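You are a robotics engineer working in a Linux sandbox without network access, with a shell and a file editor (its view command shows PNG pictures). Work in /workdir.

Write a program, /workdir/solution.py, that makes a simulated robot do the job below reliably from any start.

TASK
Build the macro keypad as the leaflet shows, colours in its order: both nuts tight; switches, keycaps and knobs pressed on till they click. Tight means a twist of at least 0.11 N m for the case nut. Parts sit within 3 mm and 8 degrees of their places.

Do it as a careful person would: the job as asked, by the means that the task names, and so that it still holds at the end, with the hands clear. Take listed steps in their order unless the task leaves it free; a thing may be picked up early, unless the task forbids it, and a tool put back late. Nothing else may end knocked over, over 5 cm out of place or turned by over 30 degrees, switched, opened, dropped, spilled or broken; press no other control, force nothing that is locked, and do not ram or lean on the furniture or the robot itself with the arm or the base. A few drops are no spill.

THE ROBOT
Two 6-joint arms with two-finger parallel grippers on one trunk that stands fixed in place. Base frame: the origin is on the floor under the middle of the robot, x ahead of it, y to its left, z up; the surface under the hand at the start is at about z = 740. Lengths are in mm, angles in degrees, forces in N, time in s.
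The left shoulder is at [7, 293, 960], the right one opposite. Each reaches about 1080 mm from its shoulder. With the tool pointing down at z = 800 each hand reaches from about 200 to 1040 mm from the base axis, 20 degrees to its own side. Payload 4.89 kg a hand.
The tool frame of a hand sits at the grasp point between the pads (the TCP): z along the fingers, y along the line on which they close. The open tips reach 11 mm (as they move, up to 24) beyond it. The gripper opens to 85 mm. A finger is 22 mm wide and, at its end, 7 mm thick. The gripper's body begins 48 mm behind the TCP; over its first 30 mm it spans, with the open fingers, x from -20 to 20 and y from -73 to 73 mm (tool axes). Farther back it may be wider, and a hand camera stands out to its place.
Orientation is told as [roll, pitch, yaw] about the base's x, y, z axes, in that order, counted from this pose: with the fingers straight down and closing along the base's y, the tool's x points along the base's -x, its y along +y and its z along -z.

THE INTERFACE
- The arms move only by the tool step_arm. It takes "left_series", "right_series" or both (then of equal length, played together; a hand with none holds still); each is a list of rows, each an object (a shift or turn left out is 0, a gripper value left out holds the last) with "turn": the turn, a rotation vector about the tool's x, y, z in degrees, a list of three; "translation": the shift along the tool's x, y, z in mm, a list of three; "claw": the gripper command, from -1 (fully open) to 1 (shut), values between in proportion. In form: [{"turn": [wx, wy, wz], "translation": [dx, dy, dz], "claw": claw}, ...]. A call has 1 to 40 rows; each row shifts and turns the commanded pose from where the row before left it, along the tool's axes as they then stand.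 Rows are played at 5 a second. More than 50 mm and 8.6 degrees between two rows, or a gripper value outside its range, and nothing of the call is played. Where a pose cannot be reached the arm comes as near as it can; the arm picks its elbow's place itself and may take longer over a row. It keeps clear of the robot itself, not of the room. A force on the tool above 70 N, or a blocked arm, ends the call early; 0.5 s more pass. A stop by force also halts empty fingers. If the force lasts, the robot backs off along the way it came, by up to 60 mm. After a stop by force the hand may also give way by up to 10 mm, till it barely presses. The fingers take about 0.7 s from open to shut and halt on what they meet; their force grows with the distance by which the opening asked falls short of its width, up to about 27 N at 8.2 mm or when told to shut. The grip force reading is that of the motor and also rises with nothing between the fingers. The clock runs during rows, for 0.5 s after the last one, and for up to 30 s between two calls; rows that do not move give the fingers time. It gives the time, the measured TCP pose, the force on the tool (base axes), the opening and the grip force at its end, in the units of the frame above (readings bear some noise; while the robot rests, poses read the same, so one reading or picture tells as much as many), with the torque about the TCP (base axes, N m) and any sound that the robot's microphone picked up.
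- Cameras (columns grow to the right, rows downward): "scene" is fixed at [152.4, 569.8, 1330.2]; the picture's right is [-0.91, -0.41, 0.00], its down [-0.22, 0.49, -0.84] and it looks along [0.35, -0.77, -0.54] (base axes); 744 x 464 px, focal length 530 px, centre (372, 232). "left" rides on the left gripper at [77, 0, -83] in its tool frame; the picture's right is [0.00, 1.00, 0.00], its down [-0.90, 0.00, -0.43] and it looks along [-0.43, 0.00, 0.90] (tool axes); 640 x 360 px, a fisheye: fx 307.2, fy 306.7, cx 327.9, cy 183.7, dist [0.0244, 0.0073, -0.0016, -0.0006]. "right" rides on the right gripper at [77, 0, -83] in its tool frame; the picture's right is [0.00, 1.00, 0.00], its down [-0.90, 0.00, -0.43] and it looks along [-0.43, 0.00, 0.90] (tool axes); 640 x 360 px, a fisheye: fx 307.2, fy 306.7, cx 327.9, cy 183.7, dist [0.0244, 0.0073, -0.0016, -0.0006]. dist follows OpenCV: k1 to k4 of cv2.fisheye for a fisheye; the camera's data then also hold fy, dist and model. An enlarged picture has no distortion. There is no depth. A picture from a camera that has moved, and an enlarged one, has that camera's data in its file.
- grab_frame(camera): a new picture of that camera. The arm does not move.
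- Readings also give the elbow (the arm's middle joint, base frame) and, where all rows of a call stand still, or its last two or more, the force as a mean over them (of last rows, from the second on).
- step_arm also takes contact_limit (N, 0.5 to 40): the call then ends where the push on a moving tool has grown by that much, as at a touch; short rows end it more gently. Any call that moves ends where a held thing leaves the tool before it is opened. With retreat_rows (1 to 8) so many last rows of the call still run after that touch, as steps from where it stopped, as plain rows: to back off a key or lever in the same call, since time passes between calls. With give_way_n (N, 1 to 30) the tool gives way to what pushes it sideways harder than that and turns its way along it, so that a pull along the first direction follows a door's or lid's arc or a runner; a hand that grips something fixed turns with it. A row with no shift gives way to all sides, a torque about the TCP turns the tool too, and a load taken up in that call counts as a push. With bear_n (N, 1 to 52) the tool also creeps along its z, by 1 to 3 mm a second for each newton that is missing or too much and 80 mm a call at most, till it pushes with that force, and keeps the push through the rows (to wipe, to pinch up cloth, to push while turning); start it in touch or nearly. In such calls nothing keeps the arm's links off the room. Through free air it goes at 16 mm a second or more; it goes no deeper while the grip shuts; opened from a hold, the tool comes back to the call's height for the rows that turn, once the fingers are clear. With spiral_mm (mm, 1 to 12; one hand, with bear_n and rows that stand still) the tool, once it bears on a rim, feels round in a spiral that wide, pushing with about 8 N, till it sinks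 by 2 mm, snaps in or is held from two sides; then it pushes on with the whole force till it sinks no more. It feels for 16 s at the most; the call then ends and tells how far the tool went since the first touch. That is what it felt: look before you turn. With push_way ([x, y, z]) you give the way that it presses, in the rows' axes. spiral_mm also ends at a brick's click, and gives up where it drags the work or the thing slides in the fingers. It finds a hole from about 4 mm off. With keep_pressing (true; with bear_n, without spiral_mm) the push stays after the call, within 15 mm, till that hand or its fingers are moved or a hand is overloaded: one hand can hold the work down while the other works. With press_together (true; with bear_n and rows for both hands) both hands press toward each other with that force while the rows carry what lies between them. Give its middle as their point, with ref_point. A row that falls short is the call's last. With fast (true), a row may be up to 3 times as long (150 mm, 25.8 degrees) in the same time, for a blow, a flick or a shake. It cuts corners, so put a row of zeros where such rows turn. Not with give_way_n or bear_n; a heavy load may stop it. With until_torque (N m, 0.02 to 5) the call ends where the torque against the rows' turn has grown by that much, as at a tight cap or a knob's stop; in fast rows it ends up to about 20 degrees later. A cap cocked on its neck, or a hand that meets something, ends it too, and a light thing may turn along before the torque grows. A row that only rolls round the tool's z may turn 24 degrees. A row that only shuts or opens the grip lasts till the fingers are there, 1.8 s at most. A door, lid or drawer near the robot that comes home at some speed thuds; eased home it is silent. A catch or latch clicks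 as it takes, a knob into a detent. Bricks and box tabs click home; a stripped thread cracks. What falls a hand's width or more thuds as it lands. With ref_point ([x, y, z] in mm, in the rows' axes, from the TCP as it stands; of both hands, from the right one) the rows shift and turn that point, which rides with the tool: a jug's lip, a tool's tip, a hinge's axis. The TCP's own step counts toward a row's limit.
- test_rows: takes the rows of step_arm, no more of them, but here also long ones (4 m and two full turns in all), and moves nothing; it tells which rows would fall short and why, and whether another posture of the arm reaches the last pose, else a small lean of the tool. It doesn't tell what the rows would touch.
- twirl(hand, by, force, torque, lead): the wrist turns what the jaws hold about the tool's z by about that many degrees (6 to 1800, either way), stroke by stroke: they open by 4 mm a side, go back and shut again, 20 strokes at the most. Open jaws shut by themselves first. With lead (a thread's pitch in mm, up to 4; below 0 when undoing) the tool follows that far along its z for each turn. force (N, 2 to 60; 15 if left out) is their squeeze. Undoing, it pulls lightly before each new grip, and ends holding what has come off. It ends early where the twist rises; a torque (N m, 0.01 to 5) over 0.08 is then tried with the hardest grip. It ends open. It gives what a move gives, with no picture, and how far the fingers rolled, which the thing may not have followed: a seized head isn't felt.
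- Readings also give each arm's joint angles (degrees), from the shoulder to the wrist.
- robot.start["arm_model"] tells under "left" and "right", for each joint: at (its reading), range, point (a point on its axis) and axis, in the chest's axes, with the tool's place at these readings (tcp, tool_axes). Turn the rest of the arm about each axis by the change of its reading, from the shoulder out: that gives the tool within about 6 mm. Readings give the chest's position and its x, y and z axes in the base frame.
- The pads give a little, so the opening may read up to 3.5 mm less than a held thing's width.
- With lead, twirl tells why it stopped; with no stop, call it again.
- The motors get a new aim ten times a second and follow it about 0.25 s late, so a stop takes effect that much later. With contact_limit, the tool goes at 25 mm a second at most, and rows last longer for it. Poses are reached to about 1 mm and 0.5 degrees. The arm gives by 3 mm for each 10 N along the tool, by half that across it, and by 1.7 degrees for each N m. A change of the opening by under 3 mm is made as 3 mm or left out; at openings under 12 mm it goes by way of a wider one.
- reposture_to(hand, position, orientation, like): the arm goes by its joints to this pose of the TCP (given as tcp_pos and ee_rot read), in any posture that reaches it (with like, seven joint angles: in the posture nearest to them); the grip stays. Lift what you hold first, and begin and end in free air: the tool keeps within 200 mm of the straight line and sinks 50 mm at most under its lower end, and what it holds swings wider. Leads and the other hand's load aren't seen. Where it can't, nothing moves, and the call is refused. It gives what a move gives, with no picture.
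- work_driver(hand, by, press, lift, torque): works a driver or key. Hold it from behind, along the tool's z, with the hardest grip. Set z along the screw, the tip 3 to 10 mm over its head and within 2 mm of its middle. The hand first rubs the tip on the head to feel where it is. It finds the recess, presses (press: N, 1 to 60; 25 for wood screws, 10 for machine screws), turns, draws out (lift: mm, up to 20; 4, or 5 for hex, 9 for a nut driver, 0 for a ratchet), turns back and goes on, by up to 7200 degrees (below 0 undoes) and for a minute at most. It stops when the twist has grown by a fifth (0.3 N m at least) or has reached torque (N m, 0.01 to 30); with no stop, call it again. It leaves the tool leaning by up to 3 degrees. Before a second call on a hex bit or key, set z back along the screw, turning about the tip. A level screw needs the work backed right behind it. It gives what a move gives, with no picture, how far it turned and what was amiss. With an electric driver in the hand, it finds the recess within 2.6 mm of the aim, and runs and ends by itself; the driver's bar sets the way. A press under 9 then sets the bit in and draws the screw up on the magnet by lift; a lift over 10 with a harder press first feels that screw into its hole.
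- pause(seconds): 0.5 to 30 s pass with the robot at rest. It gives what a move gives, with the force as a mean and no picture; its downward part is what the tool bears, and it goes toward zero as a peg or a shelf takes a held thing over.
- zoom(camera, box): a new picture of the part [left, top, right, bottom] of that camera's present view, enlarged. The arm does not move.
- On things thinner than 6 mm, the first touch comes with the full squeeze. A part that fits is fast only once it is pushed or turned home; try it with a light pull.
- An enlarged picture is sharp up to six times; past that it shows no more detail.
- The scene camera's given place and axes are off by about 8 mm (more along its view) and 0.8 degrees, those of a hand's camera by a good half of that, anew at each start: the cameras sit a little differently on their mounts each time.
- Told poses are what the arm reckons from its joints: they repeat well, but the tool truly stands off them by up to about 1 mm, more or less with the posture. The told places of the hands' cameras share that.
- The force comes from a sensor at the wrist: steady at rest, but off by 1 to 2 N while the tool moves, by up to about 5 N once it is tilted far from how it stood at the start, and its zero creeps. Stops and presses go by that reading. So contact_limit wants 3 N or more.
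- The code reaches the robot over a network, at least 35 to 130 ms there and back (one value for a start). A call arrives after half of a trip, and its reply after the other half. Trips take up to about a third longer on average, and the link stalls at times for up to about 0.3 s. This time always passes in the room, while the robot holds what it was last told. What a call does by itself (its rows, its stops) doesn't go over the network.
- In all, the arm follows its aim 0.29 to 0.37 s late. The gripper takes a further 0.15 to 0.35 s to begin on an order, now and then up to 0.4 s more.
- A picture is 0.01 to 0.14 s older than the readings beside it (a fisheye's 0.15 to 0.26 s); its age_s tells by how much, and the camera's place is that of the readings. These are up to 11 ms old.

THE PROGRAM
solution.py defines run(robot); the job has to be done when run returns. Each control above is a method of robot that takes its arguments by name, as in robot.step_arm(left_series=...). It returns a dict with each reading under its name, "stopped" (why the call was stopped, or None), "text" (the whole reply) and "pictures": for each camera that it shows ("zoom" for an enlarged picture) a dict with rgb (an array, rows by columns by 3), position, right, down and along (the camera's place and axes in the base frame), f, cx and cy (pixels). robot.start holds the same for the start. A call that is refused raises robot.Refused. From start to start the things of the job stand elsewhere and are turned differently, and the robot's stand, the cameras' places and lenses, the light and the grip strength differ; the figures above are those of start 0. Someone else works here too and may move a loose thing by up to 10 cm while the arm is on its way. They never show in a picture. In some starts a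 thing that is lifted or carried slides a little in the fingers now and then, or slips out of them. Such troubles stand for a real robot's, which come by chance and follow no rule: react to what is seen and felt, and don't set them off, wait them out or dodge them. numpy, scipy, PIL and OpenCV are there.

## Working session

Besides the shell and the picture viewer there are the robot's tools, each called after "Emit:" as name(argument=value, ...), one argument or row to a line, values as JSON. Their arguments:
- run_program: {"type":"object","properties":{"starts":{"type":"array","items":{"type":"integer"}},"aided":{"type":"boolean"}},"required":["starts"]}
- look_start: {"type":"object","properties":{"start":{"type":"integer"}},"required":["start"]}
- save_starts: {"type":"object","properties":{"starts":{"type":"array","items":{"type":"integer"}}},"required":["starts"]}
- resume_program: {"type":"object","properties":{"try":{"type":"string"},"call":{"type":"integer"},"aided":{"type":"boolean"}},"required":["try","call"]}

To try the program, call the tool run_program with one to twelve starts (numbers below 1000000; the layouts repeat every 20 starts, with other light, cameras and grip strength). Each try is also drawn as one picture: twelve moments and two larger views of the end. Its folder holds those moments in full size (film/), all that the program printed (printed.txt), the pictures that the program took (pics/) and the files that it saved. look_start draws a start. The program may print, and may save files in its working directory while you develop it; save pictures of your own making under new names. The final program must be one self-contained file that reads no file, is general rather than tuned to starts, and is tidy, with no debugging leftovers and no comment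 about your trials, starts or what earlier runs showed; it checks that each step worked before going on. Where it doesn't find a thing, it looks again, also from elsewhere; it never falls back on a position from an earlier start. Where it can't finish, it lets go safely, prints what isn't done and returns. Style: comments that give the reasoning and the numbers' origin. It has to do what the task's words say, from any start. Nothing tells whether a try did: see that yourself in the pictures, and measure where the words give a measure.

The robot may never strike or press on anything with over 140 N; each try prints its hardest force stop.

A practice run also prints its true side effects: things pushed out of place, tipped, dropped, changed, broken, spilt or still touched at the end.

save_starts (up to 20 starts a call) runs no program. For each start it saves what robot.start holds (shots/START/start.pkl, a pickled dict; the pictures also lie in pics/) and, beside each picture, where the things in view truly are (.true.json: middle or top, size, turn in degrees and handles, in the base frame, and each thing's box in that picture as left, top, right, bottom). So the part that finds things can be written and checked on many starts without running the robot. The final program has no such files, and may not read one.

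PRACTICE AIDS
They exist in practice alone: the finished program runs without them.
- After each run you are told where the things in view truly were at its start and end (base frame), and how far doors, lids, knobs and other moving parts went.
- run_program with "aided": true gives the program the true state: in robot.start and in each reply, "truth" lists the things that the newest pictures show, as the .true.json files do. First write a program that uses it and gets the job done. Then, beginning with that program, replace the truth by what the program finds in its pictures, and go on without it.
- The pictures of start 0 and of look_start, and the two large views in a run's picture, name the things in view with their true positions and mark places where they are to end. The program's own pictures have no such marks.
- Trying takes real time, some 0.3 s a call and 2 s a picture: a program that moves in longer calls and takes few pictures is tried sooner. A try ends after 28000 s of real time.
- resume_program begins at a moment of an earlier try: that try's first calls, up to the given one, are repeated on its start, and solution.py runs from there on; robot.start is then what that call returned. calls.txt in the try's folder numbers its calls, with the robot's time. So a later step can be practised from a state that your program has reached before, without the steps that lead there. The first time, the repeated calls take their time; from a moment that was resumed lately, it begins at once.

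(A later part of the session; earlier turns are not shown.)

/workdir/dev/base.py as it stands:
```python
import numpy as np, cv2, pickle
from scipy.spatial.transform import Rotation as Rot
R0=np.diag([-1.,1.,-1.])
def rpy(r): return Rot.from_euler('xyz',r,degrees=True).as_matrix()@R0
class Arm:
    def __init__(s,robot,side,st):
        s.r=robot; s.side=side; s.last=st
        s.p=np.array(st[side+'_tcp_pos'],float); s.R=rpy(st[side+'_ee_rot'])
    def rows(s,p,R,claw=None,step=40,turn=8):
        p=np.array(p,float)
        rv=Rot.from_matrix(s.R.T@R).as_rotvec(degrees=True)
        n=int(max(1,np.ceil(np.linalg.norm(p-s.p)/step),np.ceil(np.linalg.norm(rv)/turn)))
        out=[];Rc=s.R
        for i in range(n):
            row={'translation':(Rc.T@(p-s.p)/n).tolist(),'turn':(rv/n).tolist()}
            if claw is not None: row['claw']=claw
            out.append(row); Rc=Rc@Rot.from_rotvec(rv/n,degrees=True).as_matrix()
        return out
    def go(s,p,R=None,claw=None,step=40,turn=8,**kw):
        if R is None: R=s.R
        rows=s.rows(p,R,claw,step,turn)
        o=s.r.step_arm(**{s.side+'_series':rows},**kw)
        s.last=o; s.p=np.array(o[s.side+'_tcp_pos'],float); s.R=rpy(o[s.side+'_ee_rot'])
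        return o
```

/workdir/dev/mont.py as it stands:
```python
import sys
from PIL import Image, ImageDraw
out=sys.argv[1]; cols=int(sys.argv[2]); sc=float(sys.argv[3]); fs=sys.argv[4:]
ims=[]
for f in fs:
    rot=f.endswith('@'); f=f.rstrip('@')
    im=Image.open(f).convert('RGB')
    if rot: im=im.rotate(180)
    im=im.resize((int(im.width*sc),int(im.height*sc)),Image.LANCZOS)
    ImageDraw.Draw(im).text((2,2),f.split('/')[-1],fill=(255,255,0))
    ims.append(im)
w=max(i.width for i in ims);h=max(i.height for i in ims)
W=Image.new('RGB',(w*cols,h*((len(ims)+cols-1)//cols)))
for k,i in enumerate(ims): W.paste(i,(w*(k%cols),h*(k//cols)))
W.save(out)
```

View /tmp/m.png

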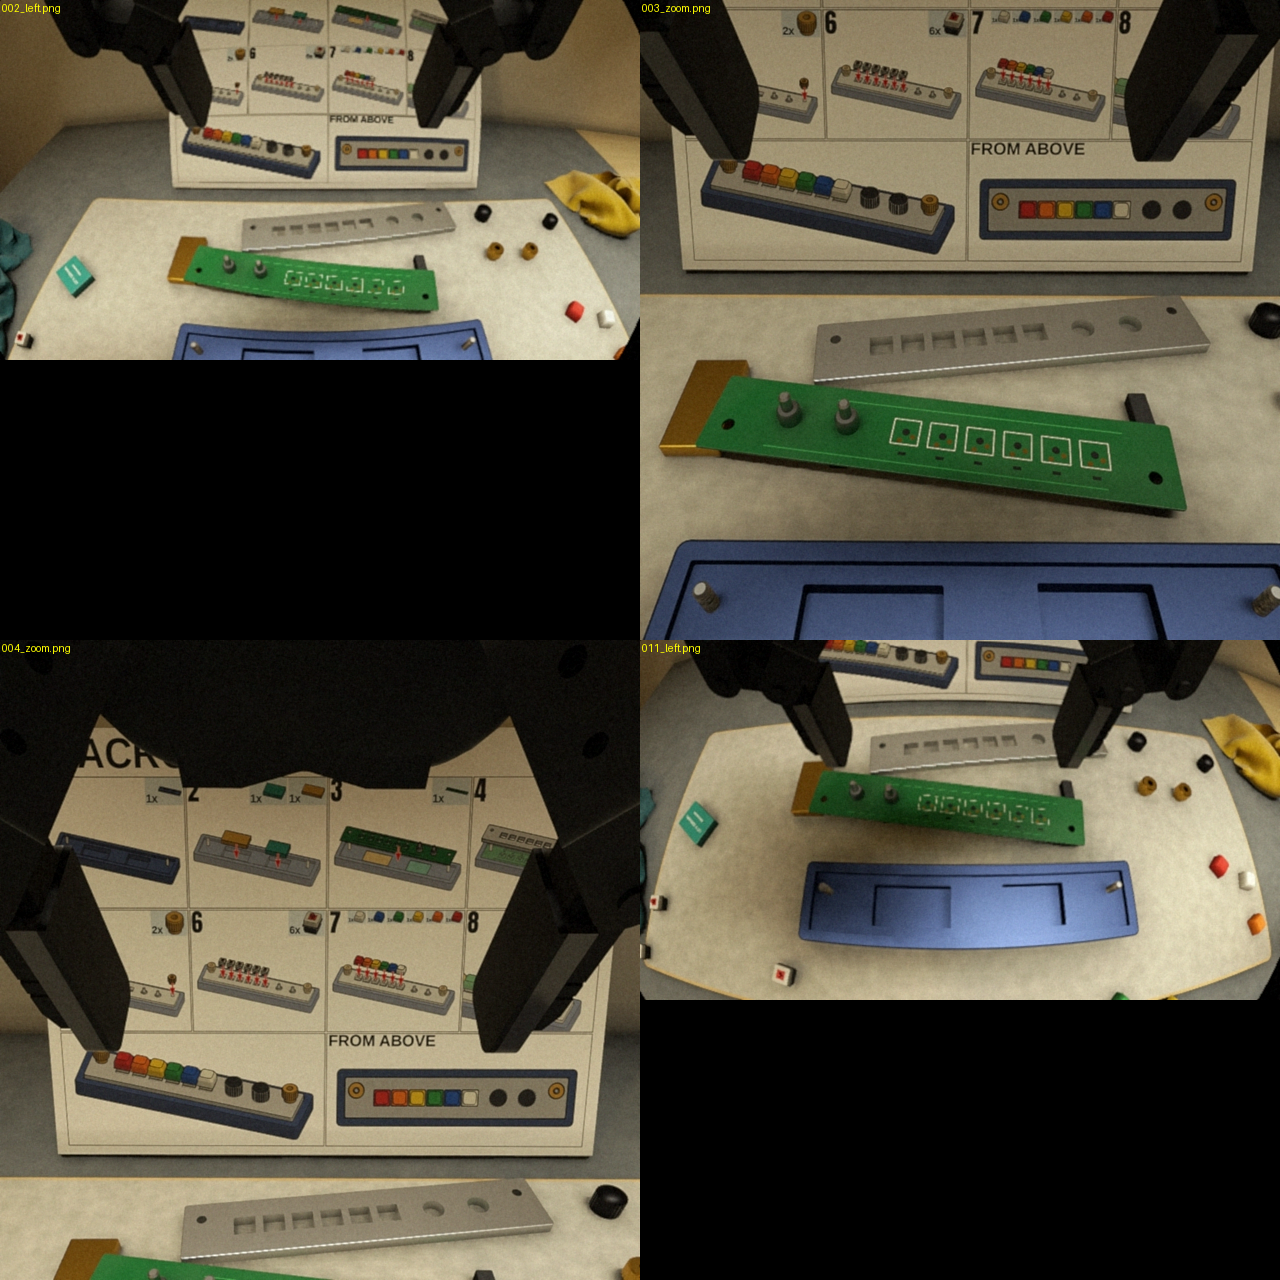

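View /tmp/m2.png

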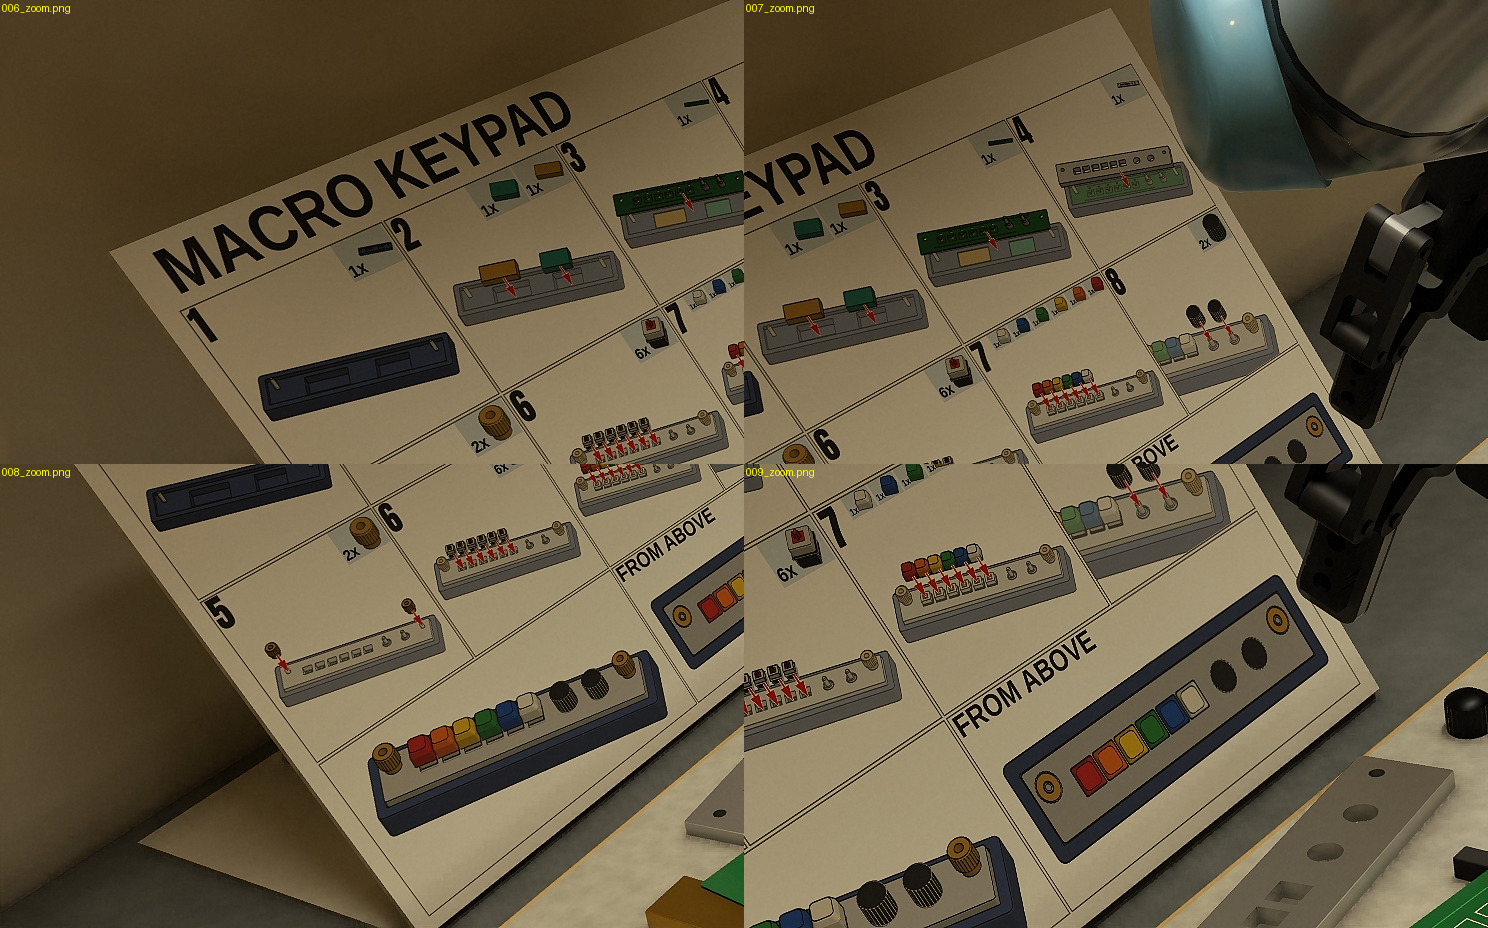

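```bash
cd /workdir && cat >> dev/base.py <<'EOF'
def fish(cam,P):
    d=np.asarray(P,float)-cam['position']; v=np.array([d@cam['right'],d@cam['down'],d@cam['along']])
    r=np.hypot(v[0],v[1])+1e-9; th=np.arctan2(r,v[2]); k=cam['dist']
    td=th*(1+k[0]*th**2+k[1]*th**4+k[2]*th**6+k[3]*th**8)
    return np.array([cam['cx']+cam['f']*td*v[0]/r,cam['cy']+cam['fy']*td*v[1]/r]),np.linalg.norm(d)
def camnow(robot,a):
    c=dict(robot.start['pictures'][a.side]); st=robot.start
    p0=np.array(st[a.side+'_tcp_pos']); M=a.R@rpy(st[a.side+'_ee_rot']).T
    c['position']=a.p+M@(c['position']-p0)
    for k in('right','down','along'): c[k]=M@c[k]
    return c
def zoom_at(robot,a,P,size):
    c=camnow(robot,a); uv,d=fish(c,P); h=c['f']*size/d/2
    box=[uv[0]-h,uv[1]-h*.5,uv[0]+h,uv[1]+h*.5]
    return robot.zoom(camera=a.side,box=[int(round(b)) for b in box])
def still(robot,a,n=2,**k):
    o=robot.step_arm(**{a.side+'_series':[dict(k) for _ in range(n)]})
    a.last=o; a.p=np.array(o[a.side+'_tcp_pos'],float); a.R=rpy(o[a.side+'_ee_rot']); return o
EOF
cat dev/base.py > solution.py; cat >> solution.py <<'EOF'
import time
def run(robot):
    st=robot.start; t0=time.time()
    L=Arm(robot,'left',st); Rr=Arm(robot,'right',st)
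    def show(tag,o): print(tag,round(time.time()-t0,1),o['time_s'],o['left_tcp_pos'],o['left_ee_rot'],o['left_force'],o['left_width'],o['stopped'])
    C=np.array([570,-60,765.])
    show('go',L.go([570,-60,870],rpy([0,0,0])))
    for i in range(4): show('still',still(robot,L,1))
    for i in range(4): show('x+.3',robot.step_arm(left_series=[{'translation':[.3,0,0]}]))
    for i in range(3): show('yaw+.3',robot.step_arm(left_series=[{'turn':[0,0,.3]}]))
    still(robot,L,1)
    for box in ([0,0,640,360],[100,0,540,200],[200,-60,440,60],[200,300,440,420],[300,250,340,290]):
        try:
            o=robot.zoom(camera='left',box=box); z=o['pictures']['zoom']; print(box,o['text'],z['f'],z['cx'],z['cy'],z['rgb'].shape,round(time.time()-t0,1),[t['name'] for t in o.get('truth',[])])
        except robot.Refused as e: print(box,e)
    for pos,r in (([570,-60,870],[0,0,60]),([570,-60,870],[0,0,-60]),([570,-60,870],[0,0,-120]),([540,-60,870],[0,-20,0]),([600,-60,870],[0,25,0]),([570,-60,870],[25,0,0]),([570,-60,870],[-25,0,0]),([570,-60,950],[0,0,0])):
        show('go',L.go(pos,rpy(r))); show('still',still(robot,L,2))
        robot.zoom(camera='left',box=[160,100,496,260])
    show('go',L.go([560,130,850],rpy([0,0,0])))
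    for c in (-1,-.5,0,.3,.6,1):
        show('claw',still(robot,L,3,claw=c))
        robot.zoom(camera='left',box=[180,230,476,330])
EOF
```

```text
(no output)
```

Emit:
run_program(
  starts=[0],
  aided=true,
)

```text
start 0: the program ran to its end; ended at 59 s after 55 calls; force stops 0; side effects: none; picture: runs/003_start0/film.png
truly, at the start (base frame, mm): brass weight middle [665.0, 50.0, 753.0], turned -179.0 degrees; battery pack middle [626.0, 184.0, 753.0], turned 60.0 degrees; circuit board middle [643.0, -76.0, 769.0], turned 83.0 degrees; switch plate middle [715.0, -122.0, 752.0], turned -83.0 degrees; case nut middle [668.0, -278.0, 756.0], turned 48.0 degrees; case nut middle [663.0, -326.0, 756.0], turned 76.0 degrees; keypad switch middle [360.0, -16.0, 749.0], turned 30.0 degrees; keypad switch middle [536.0, 211.0, 757.0], turned -81.0 degrees; keypad switch middle [362.0, 59.0, 749.0], turned 17.0 degrees; keypad switch middle [453.0, 93.0, 749.0], turned -82.0 degrees; keypad switch middle [483.0, 226.0, 757.0], turned 97.0 degrees; keypad switch middle [498.0, 47.0, 757.0], turned -9.0 degrees; red blank keycap middle [580.0, -354.0, 754.0], turned 129.0 degrees; orange blank keycap middle [512.0, -398.0, 754.0], turned -159.0 degrees; yellow blank keycap middle [456.0, -268.0, 750.0], turned -127.0 degrees; green blank keycap middle [471.0, -212.0, 754.0], turned -137.0 degrees
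truly, at the end (base frame, mm): brass weight middle [665.0, 50.0, 753.0], turned -179.0 degrees; battery pack middle [626.0, 184.0, 753.0], turned 60.0 degrees; circuit board middle [643.0, -76.0, 769.0], turned 83.0 degrees; switch plate middle [715.0, -122.0, 752.0], turned -83.0 degrees; case nut middle [668.0, -278.0, 756.0], turned 48.0 degrees; case nut middle [663.0, -326.0, 756.0], turned 76.0 degrees; keypad switch middle [360.0, -16.0, 749.0], turned 30.0 degrees; keypad switch middle [536.0, 211.0, 757.0], turned -81.0 degrees; keypad switch middle [362.0, 59.0, 749.0], turned 17.0 degrees; keypad switch middle [453.0, 93.0, 749.0], turned -82.0 degrees; keypad switch middle [483.0, 226.0, 757.0], turned 97.0 degrees; keypad switch middle [498.0, 47.0, 757.0], turned -9.0 degrees; red blank keycap middle [580.0, -354.0, 754.0], turned 129.0 degrees; orange blank keycap middle [512.0, -398.0, 754.0], turned -159.0 degrees; yellow blank keycap middle [456.0, -268.0, 750.0], turned -127.0 degrees; green blank keycap middle [471.0, -212.0, 754.0], turned -137.0 degrees
witch', 'keypad switch', 'keypad switch', 'red blank keycap', 'orange blank keycap', 'yellow blank keycap', 'green blank keycap']
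[200, -60, 440, 60] -60 is not a number from 0 to 360
[200, 300, 440, 420] 420 is not a number from 0 to 360
[300, 250, 340, 290] 7.77 times; it has an f, cx and cy of its own 2387.5 383.8 -373.0 (640, 640, 3) 13.2 ['brass weight', 'battery pack', 'circuit board', 'switch plate', 'case nut', 'case nut', 'keypad switch', 'keypad switch', 'keypad switch', 'keypad switch', 'keypad switch', 'keypad switch', 'red blank keycap', 'orange blank keycap', 'yellow blank keycap', 'green blank keycap']
go 14.5 17.1 [570.2, -59.6, 869.8] [0.0, 0.0, 60.0] [-0.1, 0.2, 0.0] 85.2 None
still 15.5 18.3 [570.2, -59.7, 869.9] [0.0, 0.0, 59.9] [0.1, 0.1, -0.1] 85.2 None
go 19.7 22.3 [570.2, -59.6, 870.0] [-0.1, -0.1, -59.9] [0.0, 0.1, 0.3] 85.2 None
still 21.0 23.5 [570.2, -59.6, 870.0] [-0.1, -0.1, -59.9] [0.1, 0.2, 0.1] 85.2 None
go 23.3 26.1 [570.1, -59.6, 869.9] [-0.2, 0.2, -119.9] [-0.2, 0.2, 0.3] 85.2 None
still 24.0 27.2 [570.1, -59.6, 869.9] [-0.2, 0.2, -119.9] [0.0, 0.2, 0.2] 85.2 None
go 28.2 31.4 [540.7, -60.2, 869.6] [-0.2, -20.0, 0.1] [-1.2, -1.0, -0.7] 85.2 None
still 28.9 32.6 [540.8, -60.2, 869.7] [-0.2, -20.0, 0.0] [-1.3, -0.7, -0.8] 85.2 None
go 31.4 34.8 [599.1, -60.6, 870.4] [0.3, 24.8, 0.3] [0.5, 2.0, 1.1] 85.2 None
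still 32.2 35.9 [599.1, -60.5, 870.4] [0.3, 24.8, 0.3] [0.6, 1.7, 1.3] 85.2 None
go 34.9 37.9 [570.6, -59.7, 870.2] [24.6, 0.1, -0.2] [0.3, 0.0, 1.0] 85.2 None
still 36.1 39.1 [570.6, -59.9, 870.1] [24.6, 0.0, -0.3] [-0.2, 0.1, 1.1] 85.2 None
go 38.3 41.5 [569.5, -59.3, 870.1] [-24.6, 0.0, 0.1] [-1.0, 1.1, -0.9] 85.2 None
still 39.0 42.7 [569.6, -59.3, 870.2] [-24.8, 0.1, 0.1] [-1.0, 1.2, -0.9] 85.2 None
go 41.3 44.4 [569.8, -59.8, 949.3] [-0.2, -0.1, 0.3] [0.2, 0.3, 0.0] 85.2 None
still 42.2 45.6 [570.0, -59.8, 949.4] [-0.1, -0.1, 0.3] [0.4, 0.2, -0.1] 85.2 None
go 44.5 47.7 [560.6, 130.2, 851.0] [0.0, 0.1, -0.3] [0.0, -0.2, 0.2] 85.2 None
claw 45.6 49.1 [560.6, 130.0, 850.9] [0.2, 0.2, -0.3] [0.0, -0.3, 0.4] 85.2 None
claw 47.9 51.2 [560.6, 130.0, 850.9] [0.1, 0.2, -0.3] [0.0, -0.1, 0.2] 64.3 None
claw 50.4 53.1 [560.6, 130.0, 850.9] [0.1, 0.2, -0.3] [0.0, -0.4, 0.1] 42.4 None
claw 52.3 55.1 [560.6, 130.0, 850.9] [0.1, 0.2, -0.3] [0.1, -0.2, 0.2] 30.4 None
claw 54.6 57.0 [560.6, 130.0, 850.9] [0.1, 0.2, -0.3] [-0.1, -0.5, 0.3] 17.2 None
claw 56.5 59.0 [560.6, 130.0, 850.9] [0.2, 0.2, -0.3] [-0.1, -0.3, 0.3] 0.0 None
```

```bash
cd /workdir && cat runs/003_start0/printed.txt; ls runs/003_start0/pics | grep png | tr '\n' ' '
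```

```text
go 1.2 2.2 [569.4, -60.1, 869.7] [0.0, 0.0, 0.0] [0.0, 0.4, 0.2] 85.2 None
still 2.0 3.2 [569.4, -59.8, 869.7] [-0.1, 0.0, 0.0] [-0.1, 0.6, 0.1] 85.2 None
still 2.7 4.2 [569.4, -59.8, 869.7] [-0.1, 0.0, 0.0] [0.0, 0.6, 0.3] 85.2 None
still 3.5 5.2 [569.4, -59.8, 869.7] [-0.1, 0.0, 0.0] [0.0, 0.6, 0.3] 85.2 None
still 4.4 6.2 [569.4, -59.8, 869.7] [-0.1, 0.0, 0.0] [0.0, 0.6, 0.3] 85.2 None
x+.3 5.2 7.2 [569.4, -59.9, 869.7] [-0.1, 0.0, 0.0] [-0.1, 0.7, 0.2] 85.2 None
x+.3 6.0 8.2 [569.4, -59.9, 869.7] [-0.1, 0.0, 0.0] [-0.1, 0.7, 0.3] 85.2 None
x+.3 6.7 9.2 [569.4, -59.8, 869.7] [-0.1, 0.0, 0.0] [-0.1, 0.5, 0.2] 85.2 None
x+.3 7.4 10.2 [568.6, -60.4, 869.8] [-0.1, 0.0, 0.0] [0.0, 0.7, 0.2] 85.2 None
yaw+.3 8.2 11.2 [568.6, -60.4, 869.8] [-0.1, 0.0, -0.4] [0.2, 0.7, 0.3] 85.2 None
yaw+.3 8.8 12.2 [568.6, -60.4, 869.9] [-0.1, 0.0, -0.5] [0.2, 0.7, 0.2] 85.2 None
yaw+.3 9.5 13.2 [568.6, -60.4, 869.9] [-0.1, 0.0, -0.9] [0.1, 0.6, 0.2] 85.2 None
[0, 0, 640, 360] 0.49 times; it has an f, cx and cy of its own 149.2 319.8 319.8 (640, 640, 3) 11.4 ['brass weight', 'battery pack', 'circuit board', 'switch plate', 'case nut', 'case nut', 'keypad switch', 'keypad switch', 'keypad switch', 'keypad switch', 'keypad switch', 'keypad switch', 'red blank keycap', 'orange blank keycap', 'yellow blank keycap', 'green blank keycap']
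[100, 0, 540, 200] 1.05 times; it has an f, cx and cy of its own 322.9 336.6 445.4 (640, 640, 3) 12.2 ['brass weight', 'battery pack', 'circuit board', 'switch plate', 'case nut', 'case nut', 'keypad switch', 'keypad switch', 'keypad switch', 'keypad switch', 'keypad switch', 'keypad switch', 'red blank keycap', 'orange blank keycap', 'yellow blank keycap', 'green blank keycap']
[200, -60, 440, 60] -60 is not a number from 0 to 360
[200, 300, 440, 420] 420 is not a number from 0 to 360
[300, 250, 340, 290] 7.77 times; it has an f, cx and cy of its own 2387.5 383.8 -373.0 (640, 640, 3) 13.2 ['brass weight', 'battery pack', 'circuit board', 'switch plate', 'case nut', 'case nut', 'keypad switch', 'keypad switch', 'keypad switch', 'keypad switch', 'keypad switch', 'keypad switch', 'red blank keycap', 'orange blank keycap', 'yellow blank keycap', 'green blank keycap']
go 14.5 17.1 [570.2, -59.6, 869.8] [0.0, 0.0, 60.0] [-0.1, 0.2, 0.0] 85.2 None
still 15.5 18.3 [570.2, -59.7, 869.9] [0.0, 0.0, 59.9] [0.1, 0.1, -0.1] 85.2 None
go 19.7 22.3 [570.2, -59.6, 870.0] [-0.1, -0.1, -59.9] [0.0, 0.1, 0.3] 85.2 None
still 21.0 23.5 [570.2, -59.6, 870.0] [-0.1, -0.1, -59.9] [0.1, 0.2, 0.1] 85.2 None
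go 23.3 26.1 [570.1, -59.6, 869.9] [-0.2, 0.2, -119.9] [-0.2, 0.2, 0.3] 85.2 None
still 24.0 27.2 [570.1, -59.6, 869.9] [-0.2, 0.2, -119.9] [0.0, 0.2, 0.2] 85.2 None
go 28.2 31.4 [540.7, -60.2, 869.6] [-0.2, -20.0, 0.1] [-1.2, -1.0, -0.7] 85.2 None
still 28.9 32.6 [540.8, -60.2, 869.7] [-0.2, -20.0, 0.0] [-1.3, -0.7, -0.8] 85.2 None
go 31.4 34.8 [599.1, -60.6, 870.4] [0.3, 24.8, 0.3] [0.5, 2.0, 1.1] 85.2 None
still 32.2 35.9 [599.1, -60.5, 870.4] [0.3, 24.8, 0.3] [0.6, 1.7, 1.3] 85.2 None
go 34.9 37.9 [570.6, -59.7, 870.2] [24.6, 0.1, -0.2] [0.3, 0.0, 1.0] 85.2 None
still 36.1 39.1 [570.6, -59.9, 870.1] [24.6, 0.0, -0.3] [-0.2, 0.1, 1.1] 85.2 None
go 38.3 41.5 [569.5, -59.3, 870.1] [-24.6, 0.0, 0.1] [-1.0, 1.1, -0.9] 85.2 None
still 39.0 42.7 [569.6, -59.3, 870.2] [-24.8, 0.1, 0.1] [-1.0, 1.2, -0.9] 85.2 None
go 41.3 44.4 [569.8, -59.8, 949.3] [-0.2, -0.1, 0.3] [0.2, 0.3, 0.0] 85.2 None
still 42.2 45.6 [570.0, -59.8, 949.4] [-0.1, -0.1, 0.3] [0.4, 0.2, -0.1] 85.2 None
go 44.5 47.7 [560.6, 130.2, 851.0] [0.0, 0.1, -0.3] [0.0, -0.2, 0.2] 85.2 None
claw 45.6 49.1 [560.6, 130.0, 850.9] [0.2, 0.2, -0.3] [0.0, -0.3, 0.4] 85.2 None
claw 47.9 51.2 [560.6, 130.0, 850.9] [0.1, 0.2, -0.3] [0.0, -0.1, 0.2] 64.3 None
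claw 50.4 53.1 [560.6, 130.0, 850.9] [0.1, 0.2, -0.3] [0.0, -0.4, 0.1] 42.4 None
claw 52.3 55.1 [560.6, 130.0, 850.9] [0.1, 0.2, -0.3] [0.1, -0.2, 0.2] 30.4 None
claw 54.6 57.0 [560.6, 130.0, 850.9] [0.1, 0.2, -0.3] [-0.1, -0.5, 0.3] 17.2 None
claw 56.5 59.0 [560.6, 130.0, 850.9] [0.2, 0.2, -0.3] [-0.1, -0.3, 0.3] 0.0 None
000_left.png 000_right.png 000_scene.png 016_zoom.png 017_zoom.png 018_zoom.png 022_zoom.png 026_zoom.png 029_zoom.png 034_zoom.png 037_zoom.png 041_zoom.png 044_zoom.png 048_zoom.png 051_zoom.png 054_zoom.png 056_zoom.png 058_zoom.png 061_zoom.png 063_zoom.png 
```

```bash
cd /workdir && P=runs/003_start0/pics; python3 dev/mont.py /tmp/m.png 3 0.8 $P/016_zoom.png $P/017_zoom.png $P/022_zoom.png $P/034_zoom.png $P/037_zoom.png $P/041_zoom.png;  python3 dev/mont.py /tmp/m2.png 3 .8 $P/05[1468]_zoom.png $P/06*_zoom.png; awk '{print $1,$2,$4}' runs/003_start0/calls.txt | tr '\n' ';' | head -c 600
```

```text
1 2.2 step_arm;2 3.2 step_arm;3 4.2 step_arm;4 5.2 step_arm;5 6.2 step_arm;6 7.2 step_arm;7 8.2 step_arm;8 9.2 step_arm;9 10.2 step_arm;10 11.2 step_arm;11 12.2 step_arm;12 13.2 step_arm;13 14.1 step_arm;14 14.2 zoom;15 14.4 zoom;16 14.8 zoom;17 17.1 step_arm;18 18.3 step_arm;19 18.5 zoom;20 22.3 step_arm;21 23.5 step_arm;22 23.6 zoom;23 26.1 step_arm;24 27.2 step_arm;25 27.4 zoom;26 31.4 step_arm;27 32.6 step_arm;28 32.8 zoom;29 34.8 step_arm;30 35.9 step_arm;31 36.1 zoom;32 37.9 step_arm;33 39.1 step_arm;34 39.2 zoom;35 41.5 step_arm;36 42.7 step_arm;37 42.8 zoom;38 44.4 step_arm;39 45.6 ste
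```

View /tmp/m.png

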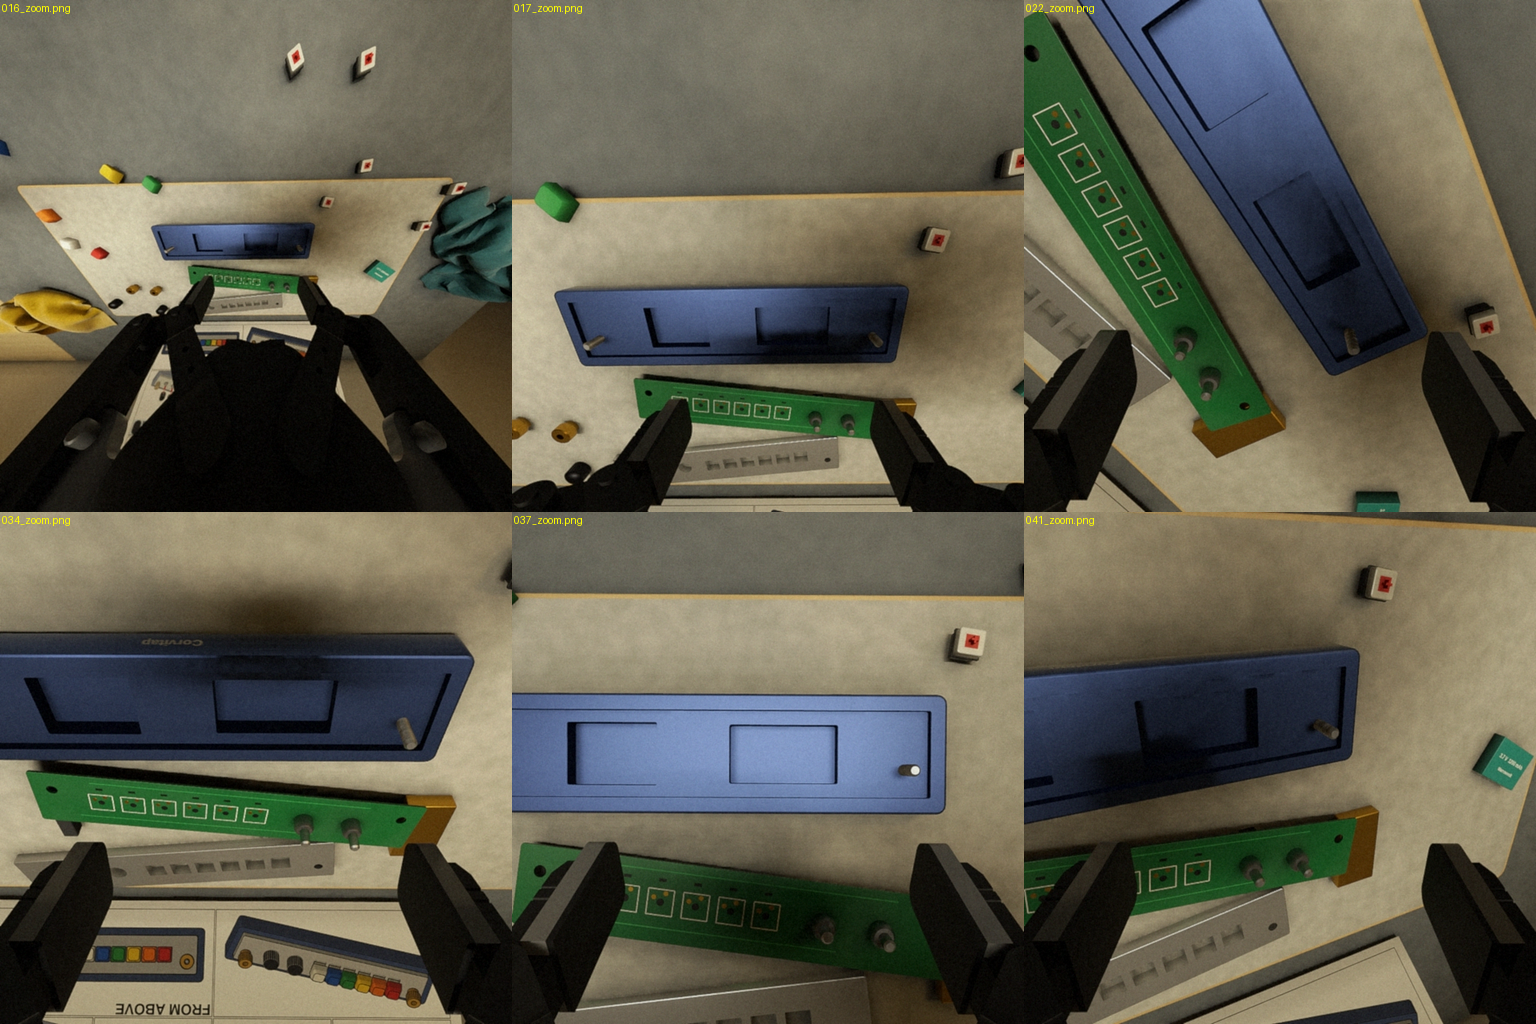

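View /tmp/m2.png

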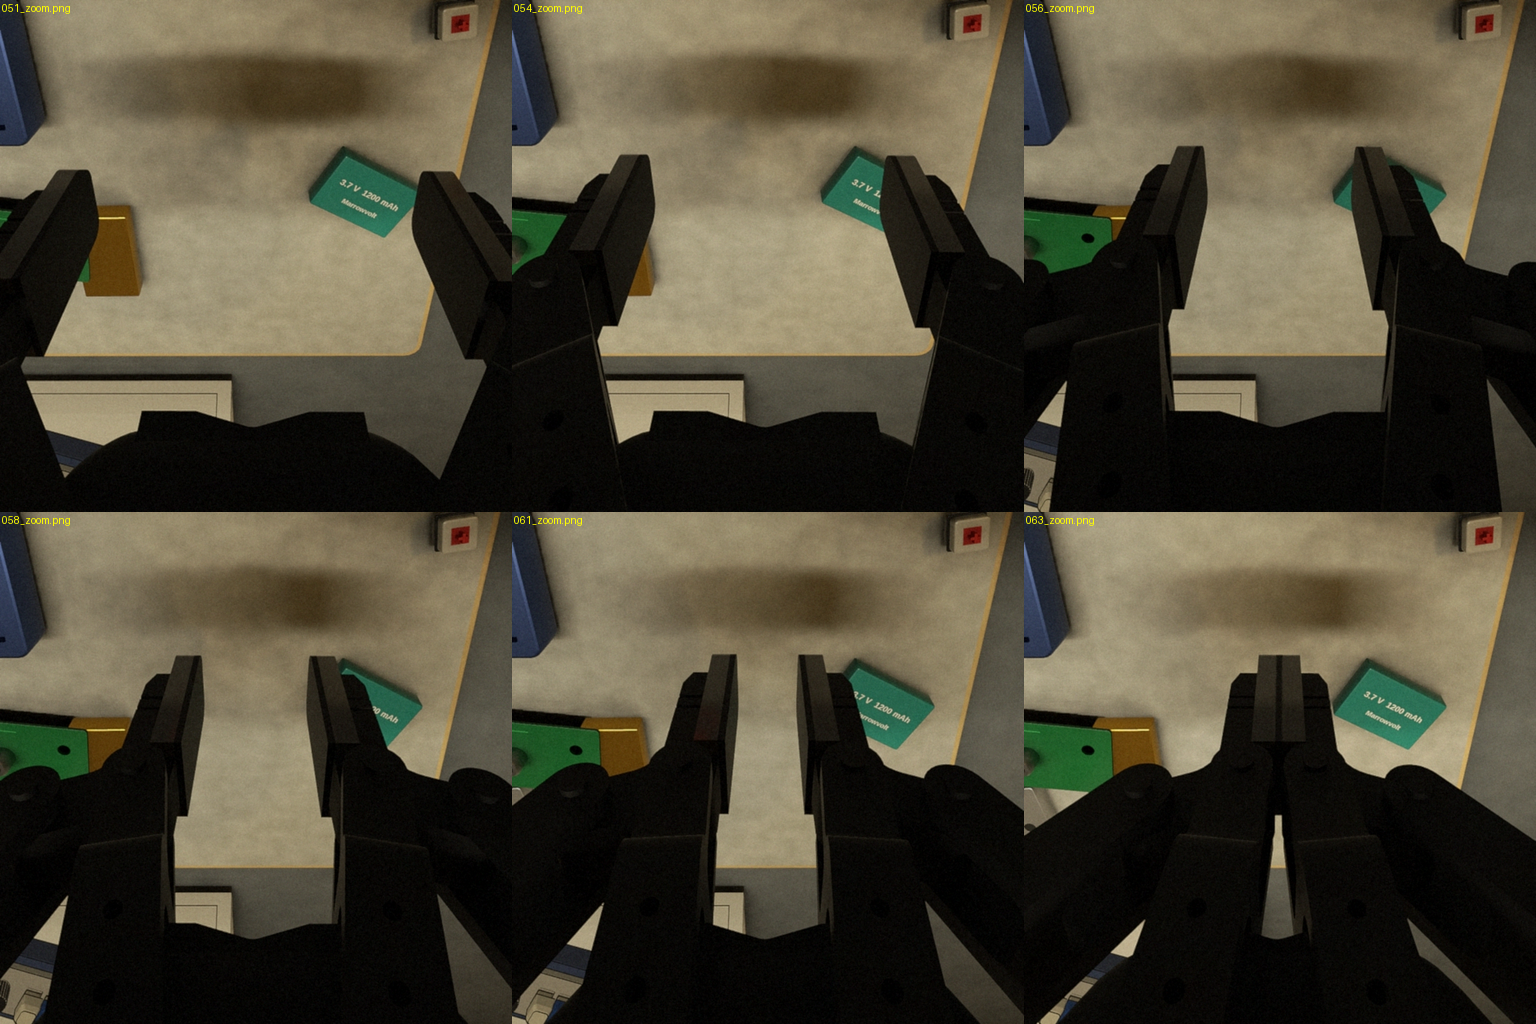

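```bash
cd /workdir && cat > dev/cal0.py <<'EOF'
import numpy as np, cv2, json, sys, glob, time
from scipy.spatial.transform import Rotation as Rot
from scipy.optimize import least_squares
def load(f):
    c=json.load(open(f.replace('.png','.json'))); 
    return dict(rgb=cv2.imread(f)[:,:,::-1].copy(),p=np.array(c['position']),R=np.array([c['right'],c['down'],c['along']]).T,f=c['f'],c=np.array([c['cx'],c['cy']]))
def corr(v,x):
    U,_,Vt=np.linalg.svd(v['R']); R=U@Vt
    return dict(v,p=v['p']+R@x[:3],R=R@Rot.from_rotvec(x[3:6],degrees=True).as_matrix())
def proj(v,P):
    q=(P-v['p'])@v['R']; return v['c']-0.5+v['f']*q[...,:2]/q[...,2:]
def back(v,uv,z):
    d=np.concatenate([(np.asarray(uv,float)+0.5-v['c'])/v['f'],np.ones(np.shape(uv)[:-1]+(1,))],-1)@v['R'].T
    return v['p']+d*((z-v['p'][2])/d[...,2:])
def ortho(v,x0,y0,w,h,s,z):
    X,Y=np.meshgrid(x0+s*np.arange(w),y0-s*np.arange(h))
    uv=proj(v,np.stack([X,Y,np.full_like(X,z)],-1)).astype(np.float32)
    return cv2.remap(v['rgb'],uv[...,0],uv[...,1],cv2.INTER_LINEAR)
def calibrate(V,C,z=748,half=200,s=0.5,verbose=True):
    x=np.zeros(6); n=int(2*half/s); x0,y0=C[0]-half,C[1]+half
    for it,sr in enumerate((24,5,3)):
        W=[corr(v,x) for v in V]; H=[];M=[]
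        for v in W:
            o=ortho(v,x0,y0,n,n,s,z).astype(np.float32); g=np.log(o.mean(2)+4)
            H.append(cv2.GaussianBlur(g,(0,0),1.5)-cv2.GaussianBlur(g,(0,0),7))
            gs=cv2.GaussianBlur(g,(0,0),1.5); gr=np.hypot(cv2.Sobel(gs,5,1,0),cv2.Sobel(gs,5,0,1))/8
            M.append((gr<0.015)&(o.min(2)>40))
        r=24; obs=[]
        for i in range(len(V)):
          for j in range(i+1,len(V)):
            for a in range(r+sr,n-r-sr,36):
              for b in range(r+sr,n-r-sr,36):
                if M[i][a-r:a+r,b-r:b+r].mean()<.99 or M[j][a-r:a+r,b-r:b+r].mean()<.99: continue
                res=cv2.matchTemplate(H[j][a-r-sr:a+r+sr,b-r-sr:b+r+sr],H[i][a-r:a+r,b-r:b+r],cv2.TM_CCOEFF_NORMED)
                _,mx,_,(u,w)=cv2.minMaxLoc(res)
                if mx<.6 or not(0<u<2*sr and 0<w<2*sr): continue
                du=(res[w,u-1]-res[w,u+1])/(2*(res[w,u-1]-2*mx+res[w,u+1])); dw=(res[w-1,u]-res[w+1,u])/(2*(res[w-1,u]-2*mx+res[w+1,u]))
                P=np.array([x0+s*b,y0-s*a,z]);Q=P+s*np.array([u-sr+du,-(w-sr+dw),0])
                obs.append((i,j,*proj(W[i],P),*proj(W[j],Q),mx))
        obs=np.array(obs); I=obs[:,0].astype(int);J=obs[:,1].astype(int)
        def res(q):
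            W=[corr(v,q) for v in V]; A=np.zeros((len(obs),3));B=A.copy()
            for k,v in enumerate(W):
                A[I==k]=back(v,obs[I==k,2:4],q[6]);B[J==k]=back(v,obs[J==k,4:6],q[6])
            return (A-B)[:,:2].ravel()
        sol=least_squares(res,np.r_[x,z],loss='cauchy',f_scale=[1,.3,.2][it]); x=sol.x[:6]; z=sol.x[6]
        e=np.hypot(*sol.fun.reshape(-1,2).T)
        if verbose: print(len(obs),np.round(sol.x,2),np.median(e),np.median(obs[:,6]),np.sqrt(np.diag(np.linalg.inv(sol.jac.T@sol.jac))).round(2)*.2)
    if verbose:
      for k in range(len(V)): print(k,(sol.fun.reshape(-1,2)[I==k].sum(0)-sol.fun.reshape(-1,2)[J==k].sum(0))/max(1,((I==k)|(J==k)).sum()),((I==k)|(J==k)).sum())
    return x,z,H
if __name__=='__main__':
    V=[load(f'runs/003_start0/pics/{n:03d}_zoom.png') for n in (22,26,29,34,37,41,44,48)]
    t=time.time(); x,z,H=calibrate(V,(570,-60)); print(time.time()-t)
    cv2.imwrite('/tmp/h.png',np.clip(128+np.hstack([H[0],H[7]])*2000,0,255).astype(np.uint8))
    for sub in ([0,1,2,7],[0,1,2,4,7],[0,1,3,4],[0,2,5,6]):
        print(sub,np.round(np.r_[calibrate([V[k] for k in sub],(570,-60),verbose=False)[:2]],2))
EOF
python3 dev/cal0.py
```

```text
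173 [ 2.500e-01  7.100e-01 -3.230e+00 -2.800e-01 -1.500e-01 -3.300e-01
  7.484e+02] 0.41657385526274393 0.8177585601806641 [0.076 0.076 0.122 0.016 0.016 0.018 0.07 ]
148 [ 4.0000e-02  9.3000e-01 -2.8500e+00 -2.5000e-01 -1.0000e-01 -2.9000e-01
  7.4844e+02] 0.29435378380637633 0.7586098313331604 [0.112 0.108 0.17  0.022 0.024 0.028 0.106]
162 [ 5.0000e-02  8.5000e-01 -2.8800e+00 -2.7000e-01 -1.1000e-01 -2.9000e-01
  7.4852e+02] 0.31317492613930864 0.7553831040859222 [0.128 0.122 0.188 0.026 0.028 0.032 0.122]
0 [-0.08666738  0.02098477] 40
1 [-0.05679161 -0.12653206] 38
2 [0.06046522 0.0541611 ] 39
3 [-0.65850312 -0.44287986] 2
4 [-0.12208977  0.1332731 ] 49
5 [ 0.07531245 -0.13131485] 32
6 [0.13867886 0.07911317] 58
7 [ 0.00170705 -0.06325101] 66
1.8802878856658936
[0, 1, 2, 7] [ 3.2500e+00  7.1400e+00 -1.5560e+01 -2.6000e-01 -1.0800e+00  1.5300e+00
  7.6297e+02]
[0, 1, 2, 4, 7] [ 9.6000e-01  8.9000e-01 -2.6100e+00 -2.7000e-01 -3.5000e-01  2.0000e-02
  7.4862e+02]Traceback (most recent call last):
  File "/workdir/dev/cal0.py", line 57, in <module>
    print(sub,np.round(np.r_[calibrate([V[k] for k in sub],(570,-60),verbose=False)[:2]],2))
                             ~~~~~~~~~^^^^^^^^^^^^^^^^^^^^^^^^^^^^^^^^^^^^^^^^^^^^^
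  File "/workdir/dev/cal0.py", line 40, in calibrate
    obs=np.array(obs); I=obs[:,0].astype(int);J=obs[:,1].astype(int)
                         ~~~^^^^^
IndexError: too many indices for array: array is 1-dimensional, but 2 were indexed
```

View /tmp/h.png

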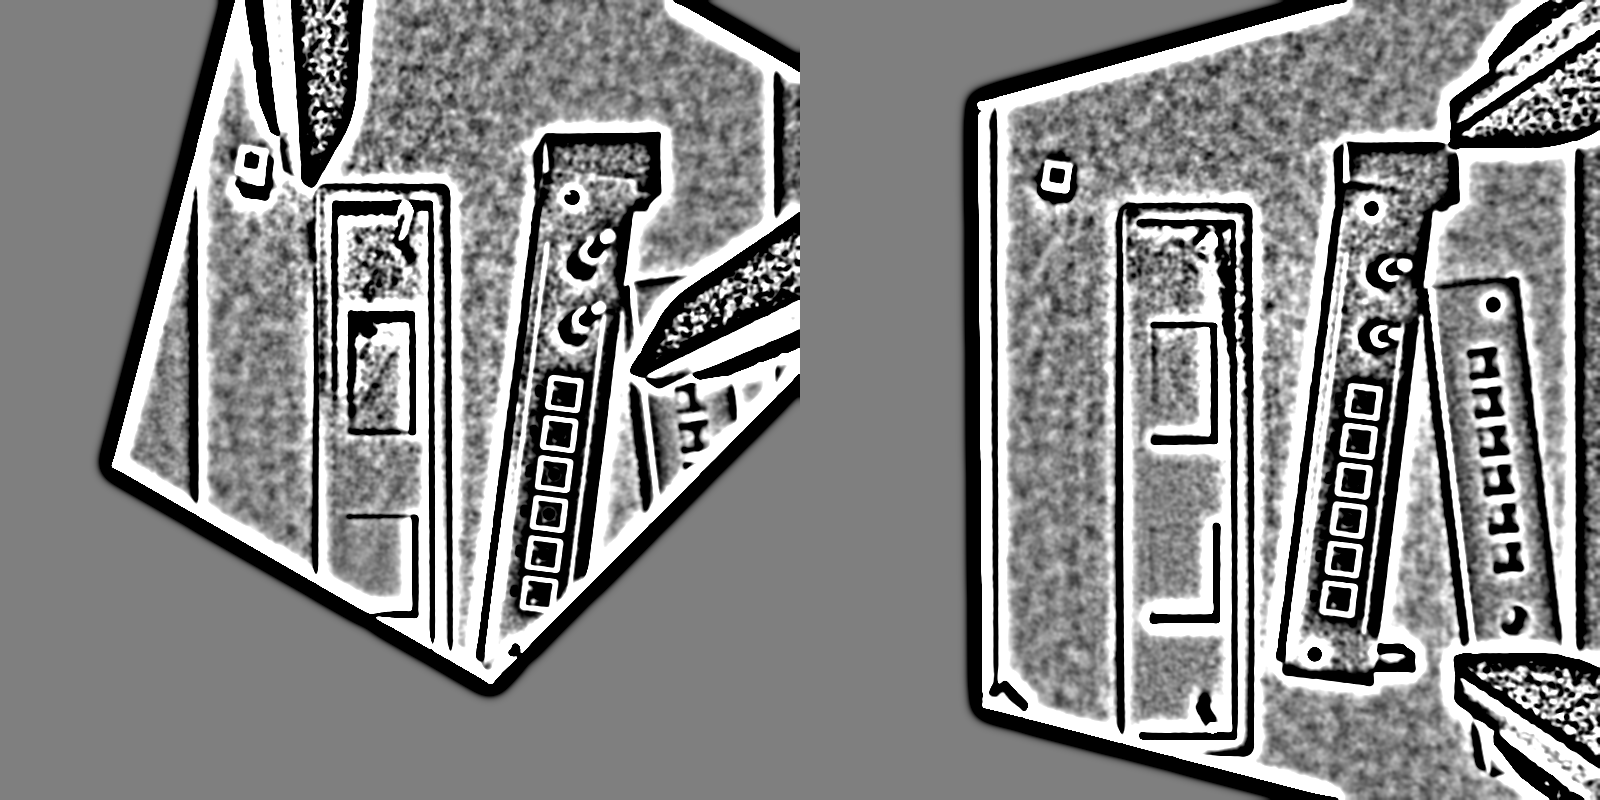

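```bash
cd /workdir && cat > dev/base2.py <<'EOF'
import numpy as np, cv2, pickle, time
from scipy.spatial.transform import Rotation as Rot
R0=np.diag([-1.,1.,-1.])
def rpy(r): return Rot.from_euler('xyz',r,degrees=True).as_matrix()@R0
class Arm:
    def __init__(s,robot,side):
        s.r=robot; s.side=side; s.read(robot.start); s.cp=s.p.copy(); s.cR=s.R.copy()
    def read(s,o):
        s.o=o; s.p=np.array(o[s.side+'_tcp_pos'],float); s.R=rpy(o[s.side+'_ee_rot']); s.w=o[s.side+'_width']; s.F=np.array(o[s.side+'_force'])
    def rows(s,p,R=None,claw=None,step=45,turn=8,n=1):
        p=np.array(p,float); R=s.cR if R is None else R
        rv=Rot.from_matrix(s.cR.T@R).as_rotvec(degrees=True)
        n=int(max(n,np.ceil(np.linalg.norm(p-s.cp)/step),np.ceil(np.linalg.norm(rv)/turn)))
        out=[];Rc=s.cR
        for i in range(n):
            row={'translation':(Rc.T@(p-s.cp)/n).tolist(),'turn':(rv/n).tolist()}
            if claw is not None: row['claw']=claw
            out.append(row); Rc=Rc@Rot.from_rotvec(rv/n,degrees=True).as_matrix()
        s.cp=p; s.cR=R
        return out
    def play(s,rows,**kw):
        o=s.r.step_arm(**{s.side+'_series':rows},**kw); s.read(o)
        if o['stopped'] or kw: s.cp=s.p.copy(); s.cR=s.R.copy()
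        return o
    def go(s,p,R=None,claw=None,step=45,turn=8,wait=1,**kw):
        return s.play(s.rows(p,R,claw,step,turn)+[{}]*wait,**kw)
    def err(s): return np.r_[s.p-s.cp,Rot.from_matrix(s.R@s.cR.T).as_rotvec(degrees=True)].round(2)
    def zoom_at(s,P,size):
        c=s.r.start['pictures'][s.side]; q=s.R.T@(np.array(P,float)-s.p)-[77,0,-83]
        v=np.array([[0,1,0],[-.903,0,-.4295],[-.4295,0,.903]])@q
        r=np.hypot(v[0],v[1])+1e-9; th=np.arctan2(r,v[2]); td=th*(1+.0244*th**2)
        uv=np.array([c['cx'],c['cy']])+c['f']*td*v[:2]/r; h=c['f']*size/np.linalg.norm(v)/2
        box=np.clip([uv[0]-h,uv[1]-4,uv[0]+h,uv[1]+4],0,[640,360,640,360])
        return s.r.zoom(camera=s.side,box=[float(b) for b in box])
def both(L,Rr,a,b,wait=1):
    n=max(len(a),len(b))+wait
    o=L.r.step_arm(left_series=a+[{}]*(n-len(a)),right_series=b+[{}]*(n-len(b))); L.read(o); Rr.read(o); return o
EOF
cat dev/base2.py > solution.py; cat >> solution.py <<'EOF'
def run(robot):
    L=Arm(robot,'left'); Rr=Arm(robot,'right')
    def fing():
        for a in (L,Rr): robot.zoom(camera=a.side,box=[168,260,488,300])
    both(L,Rr,L.rows([480,200,880],rpy([0,0,0])),Rr.rows([480,-300,880],rpy([0,0,0])))
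    for c in (-1,0,1):
        both(L,Rr,[{'claw':c}],[{'claw':c}]); fing()
    for dx,dy,z,r in ((20,0,840,[0,0,0]),(0,20,840,[0,0,80]),(0,-20,840,[0,0,-80]),(-20,0,840,[0,-20,0]),(60,0,840,[0,35,0]),(20,-40,840,[30,10,0]),(20,40,840,[-30,10,0]),(20,0,940,[0,0,0])):
        both(L,Rr,L.rows([400+dx,170+dy,z],rpy(r)),Rr.rows([400+dx,-300+dy,z],rpy(r)),2)
        print(L.err(),Rr.err())
        for a in (L,Rr): robot.zoom(camera=a.side,box=[168,110,488,130])
    rng=np.random.default_rng(0)
    P=np.array([560,100,850.]);Q=np.array([560,-300,850.])
    both(L,Rr,L.rows(P),Rr.rows(Q))
    for s in (20,20,20,20,5,5,5,5,2,2,2,2,1,1,1,1,.5,.5,.5,.5,.5,.5):
        d=rng.normal(size=3); d*=s/np.linalg.norm(d)
        both(L,Rr,L.rows(L.cp+d),Rr.rows(Rr.cp+d)); print(d.round(1),L.err(),Rr.err())
    for i in range(6):
        d=np.r_[rng.normal(size=2)*10,20]
        both(L,Rr,L.rows(P+d)+L.rows(P+[0,0,20])+L.rows(P,step=10),Rr.rows(Q+d)+Rr.rows(Q+[0,0,20])+Rr.rows(Q,step=10)); print('down',d.round(1),L.err(),Rr.err())
EOF
```

```text
(no output)
```

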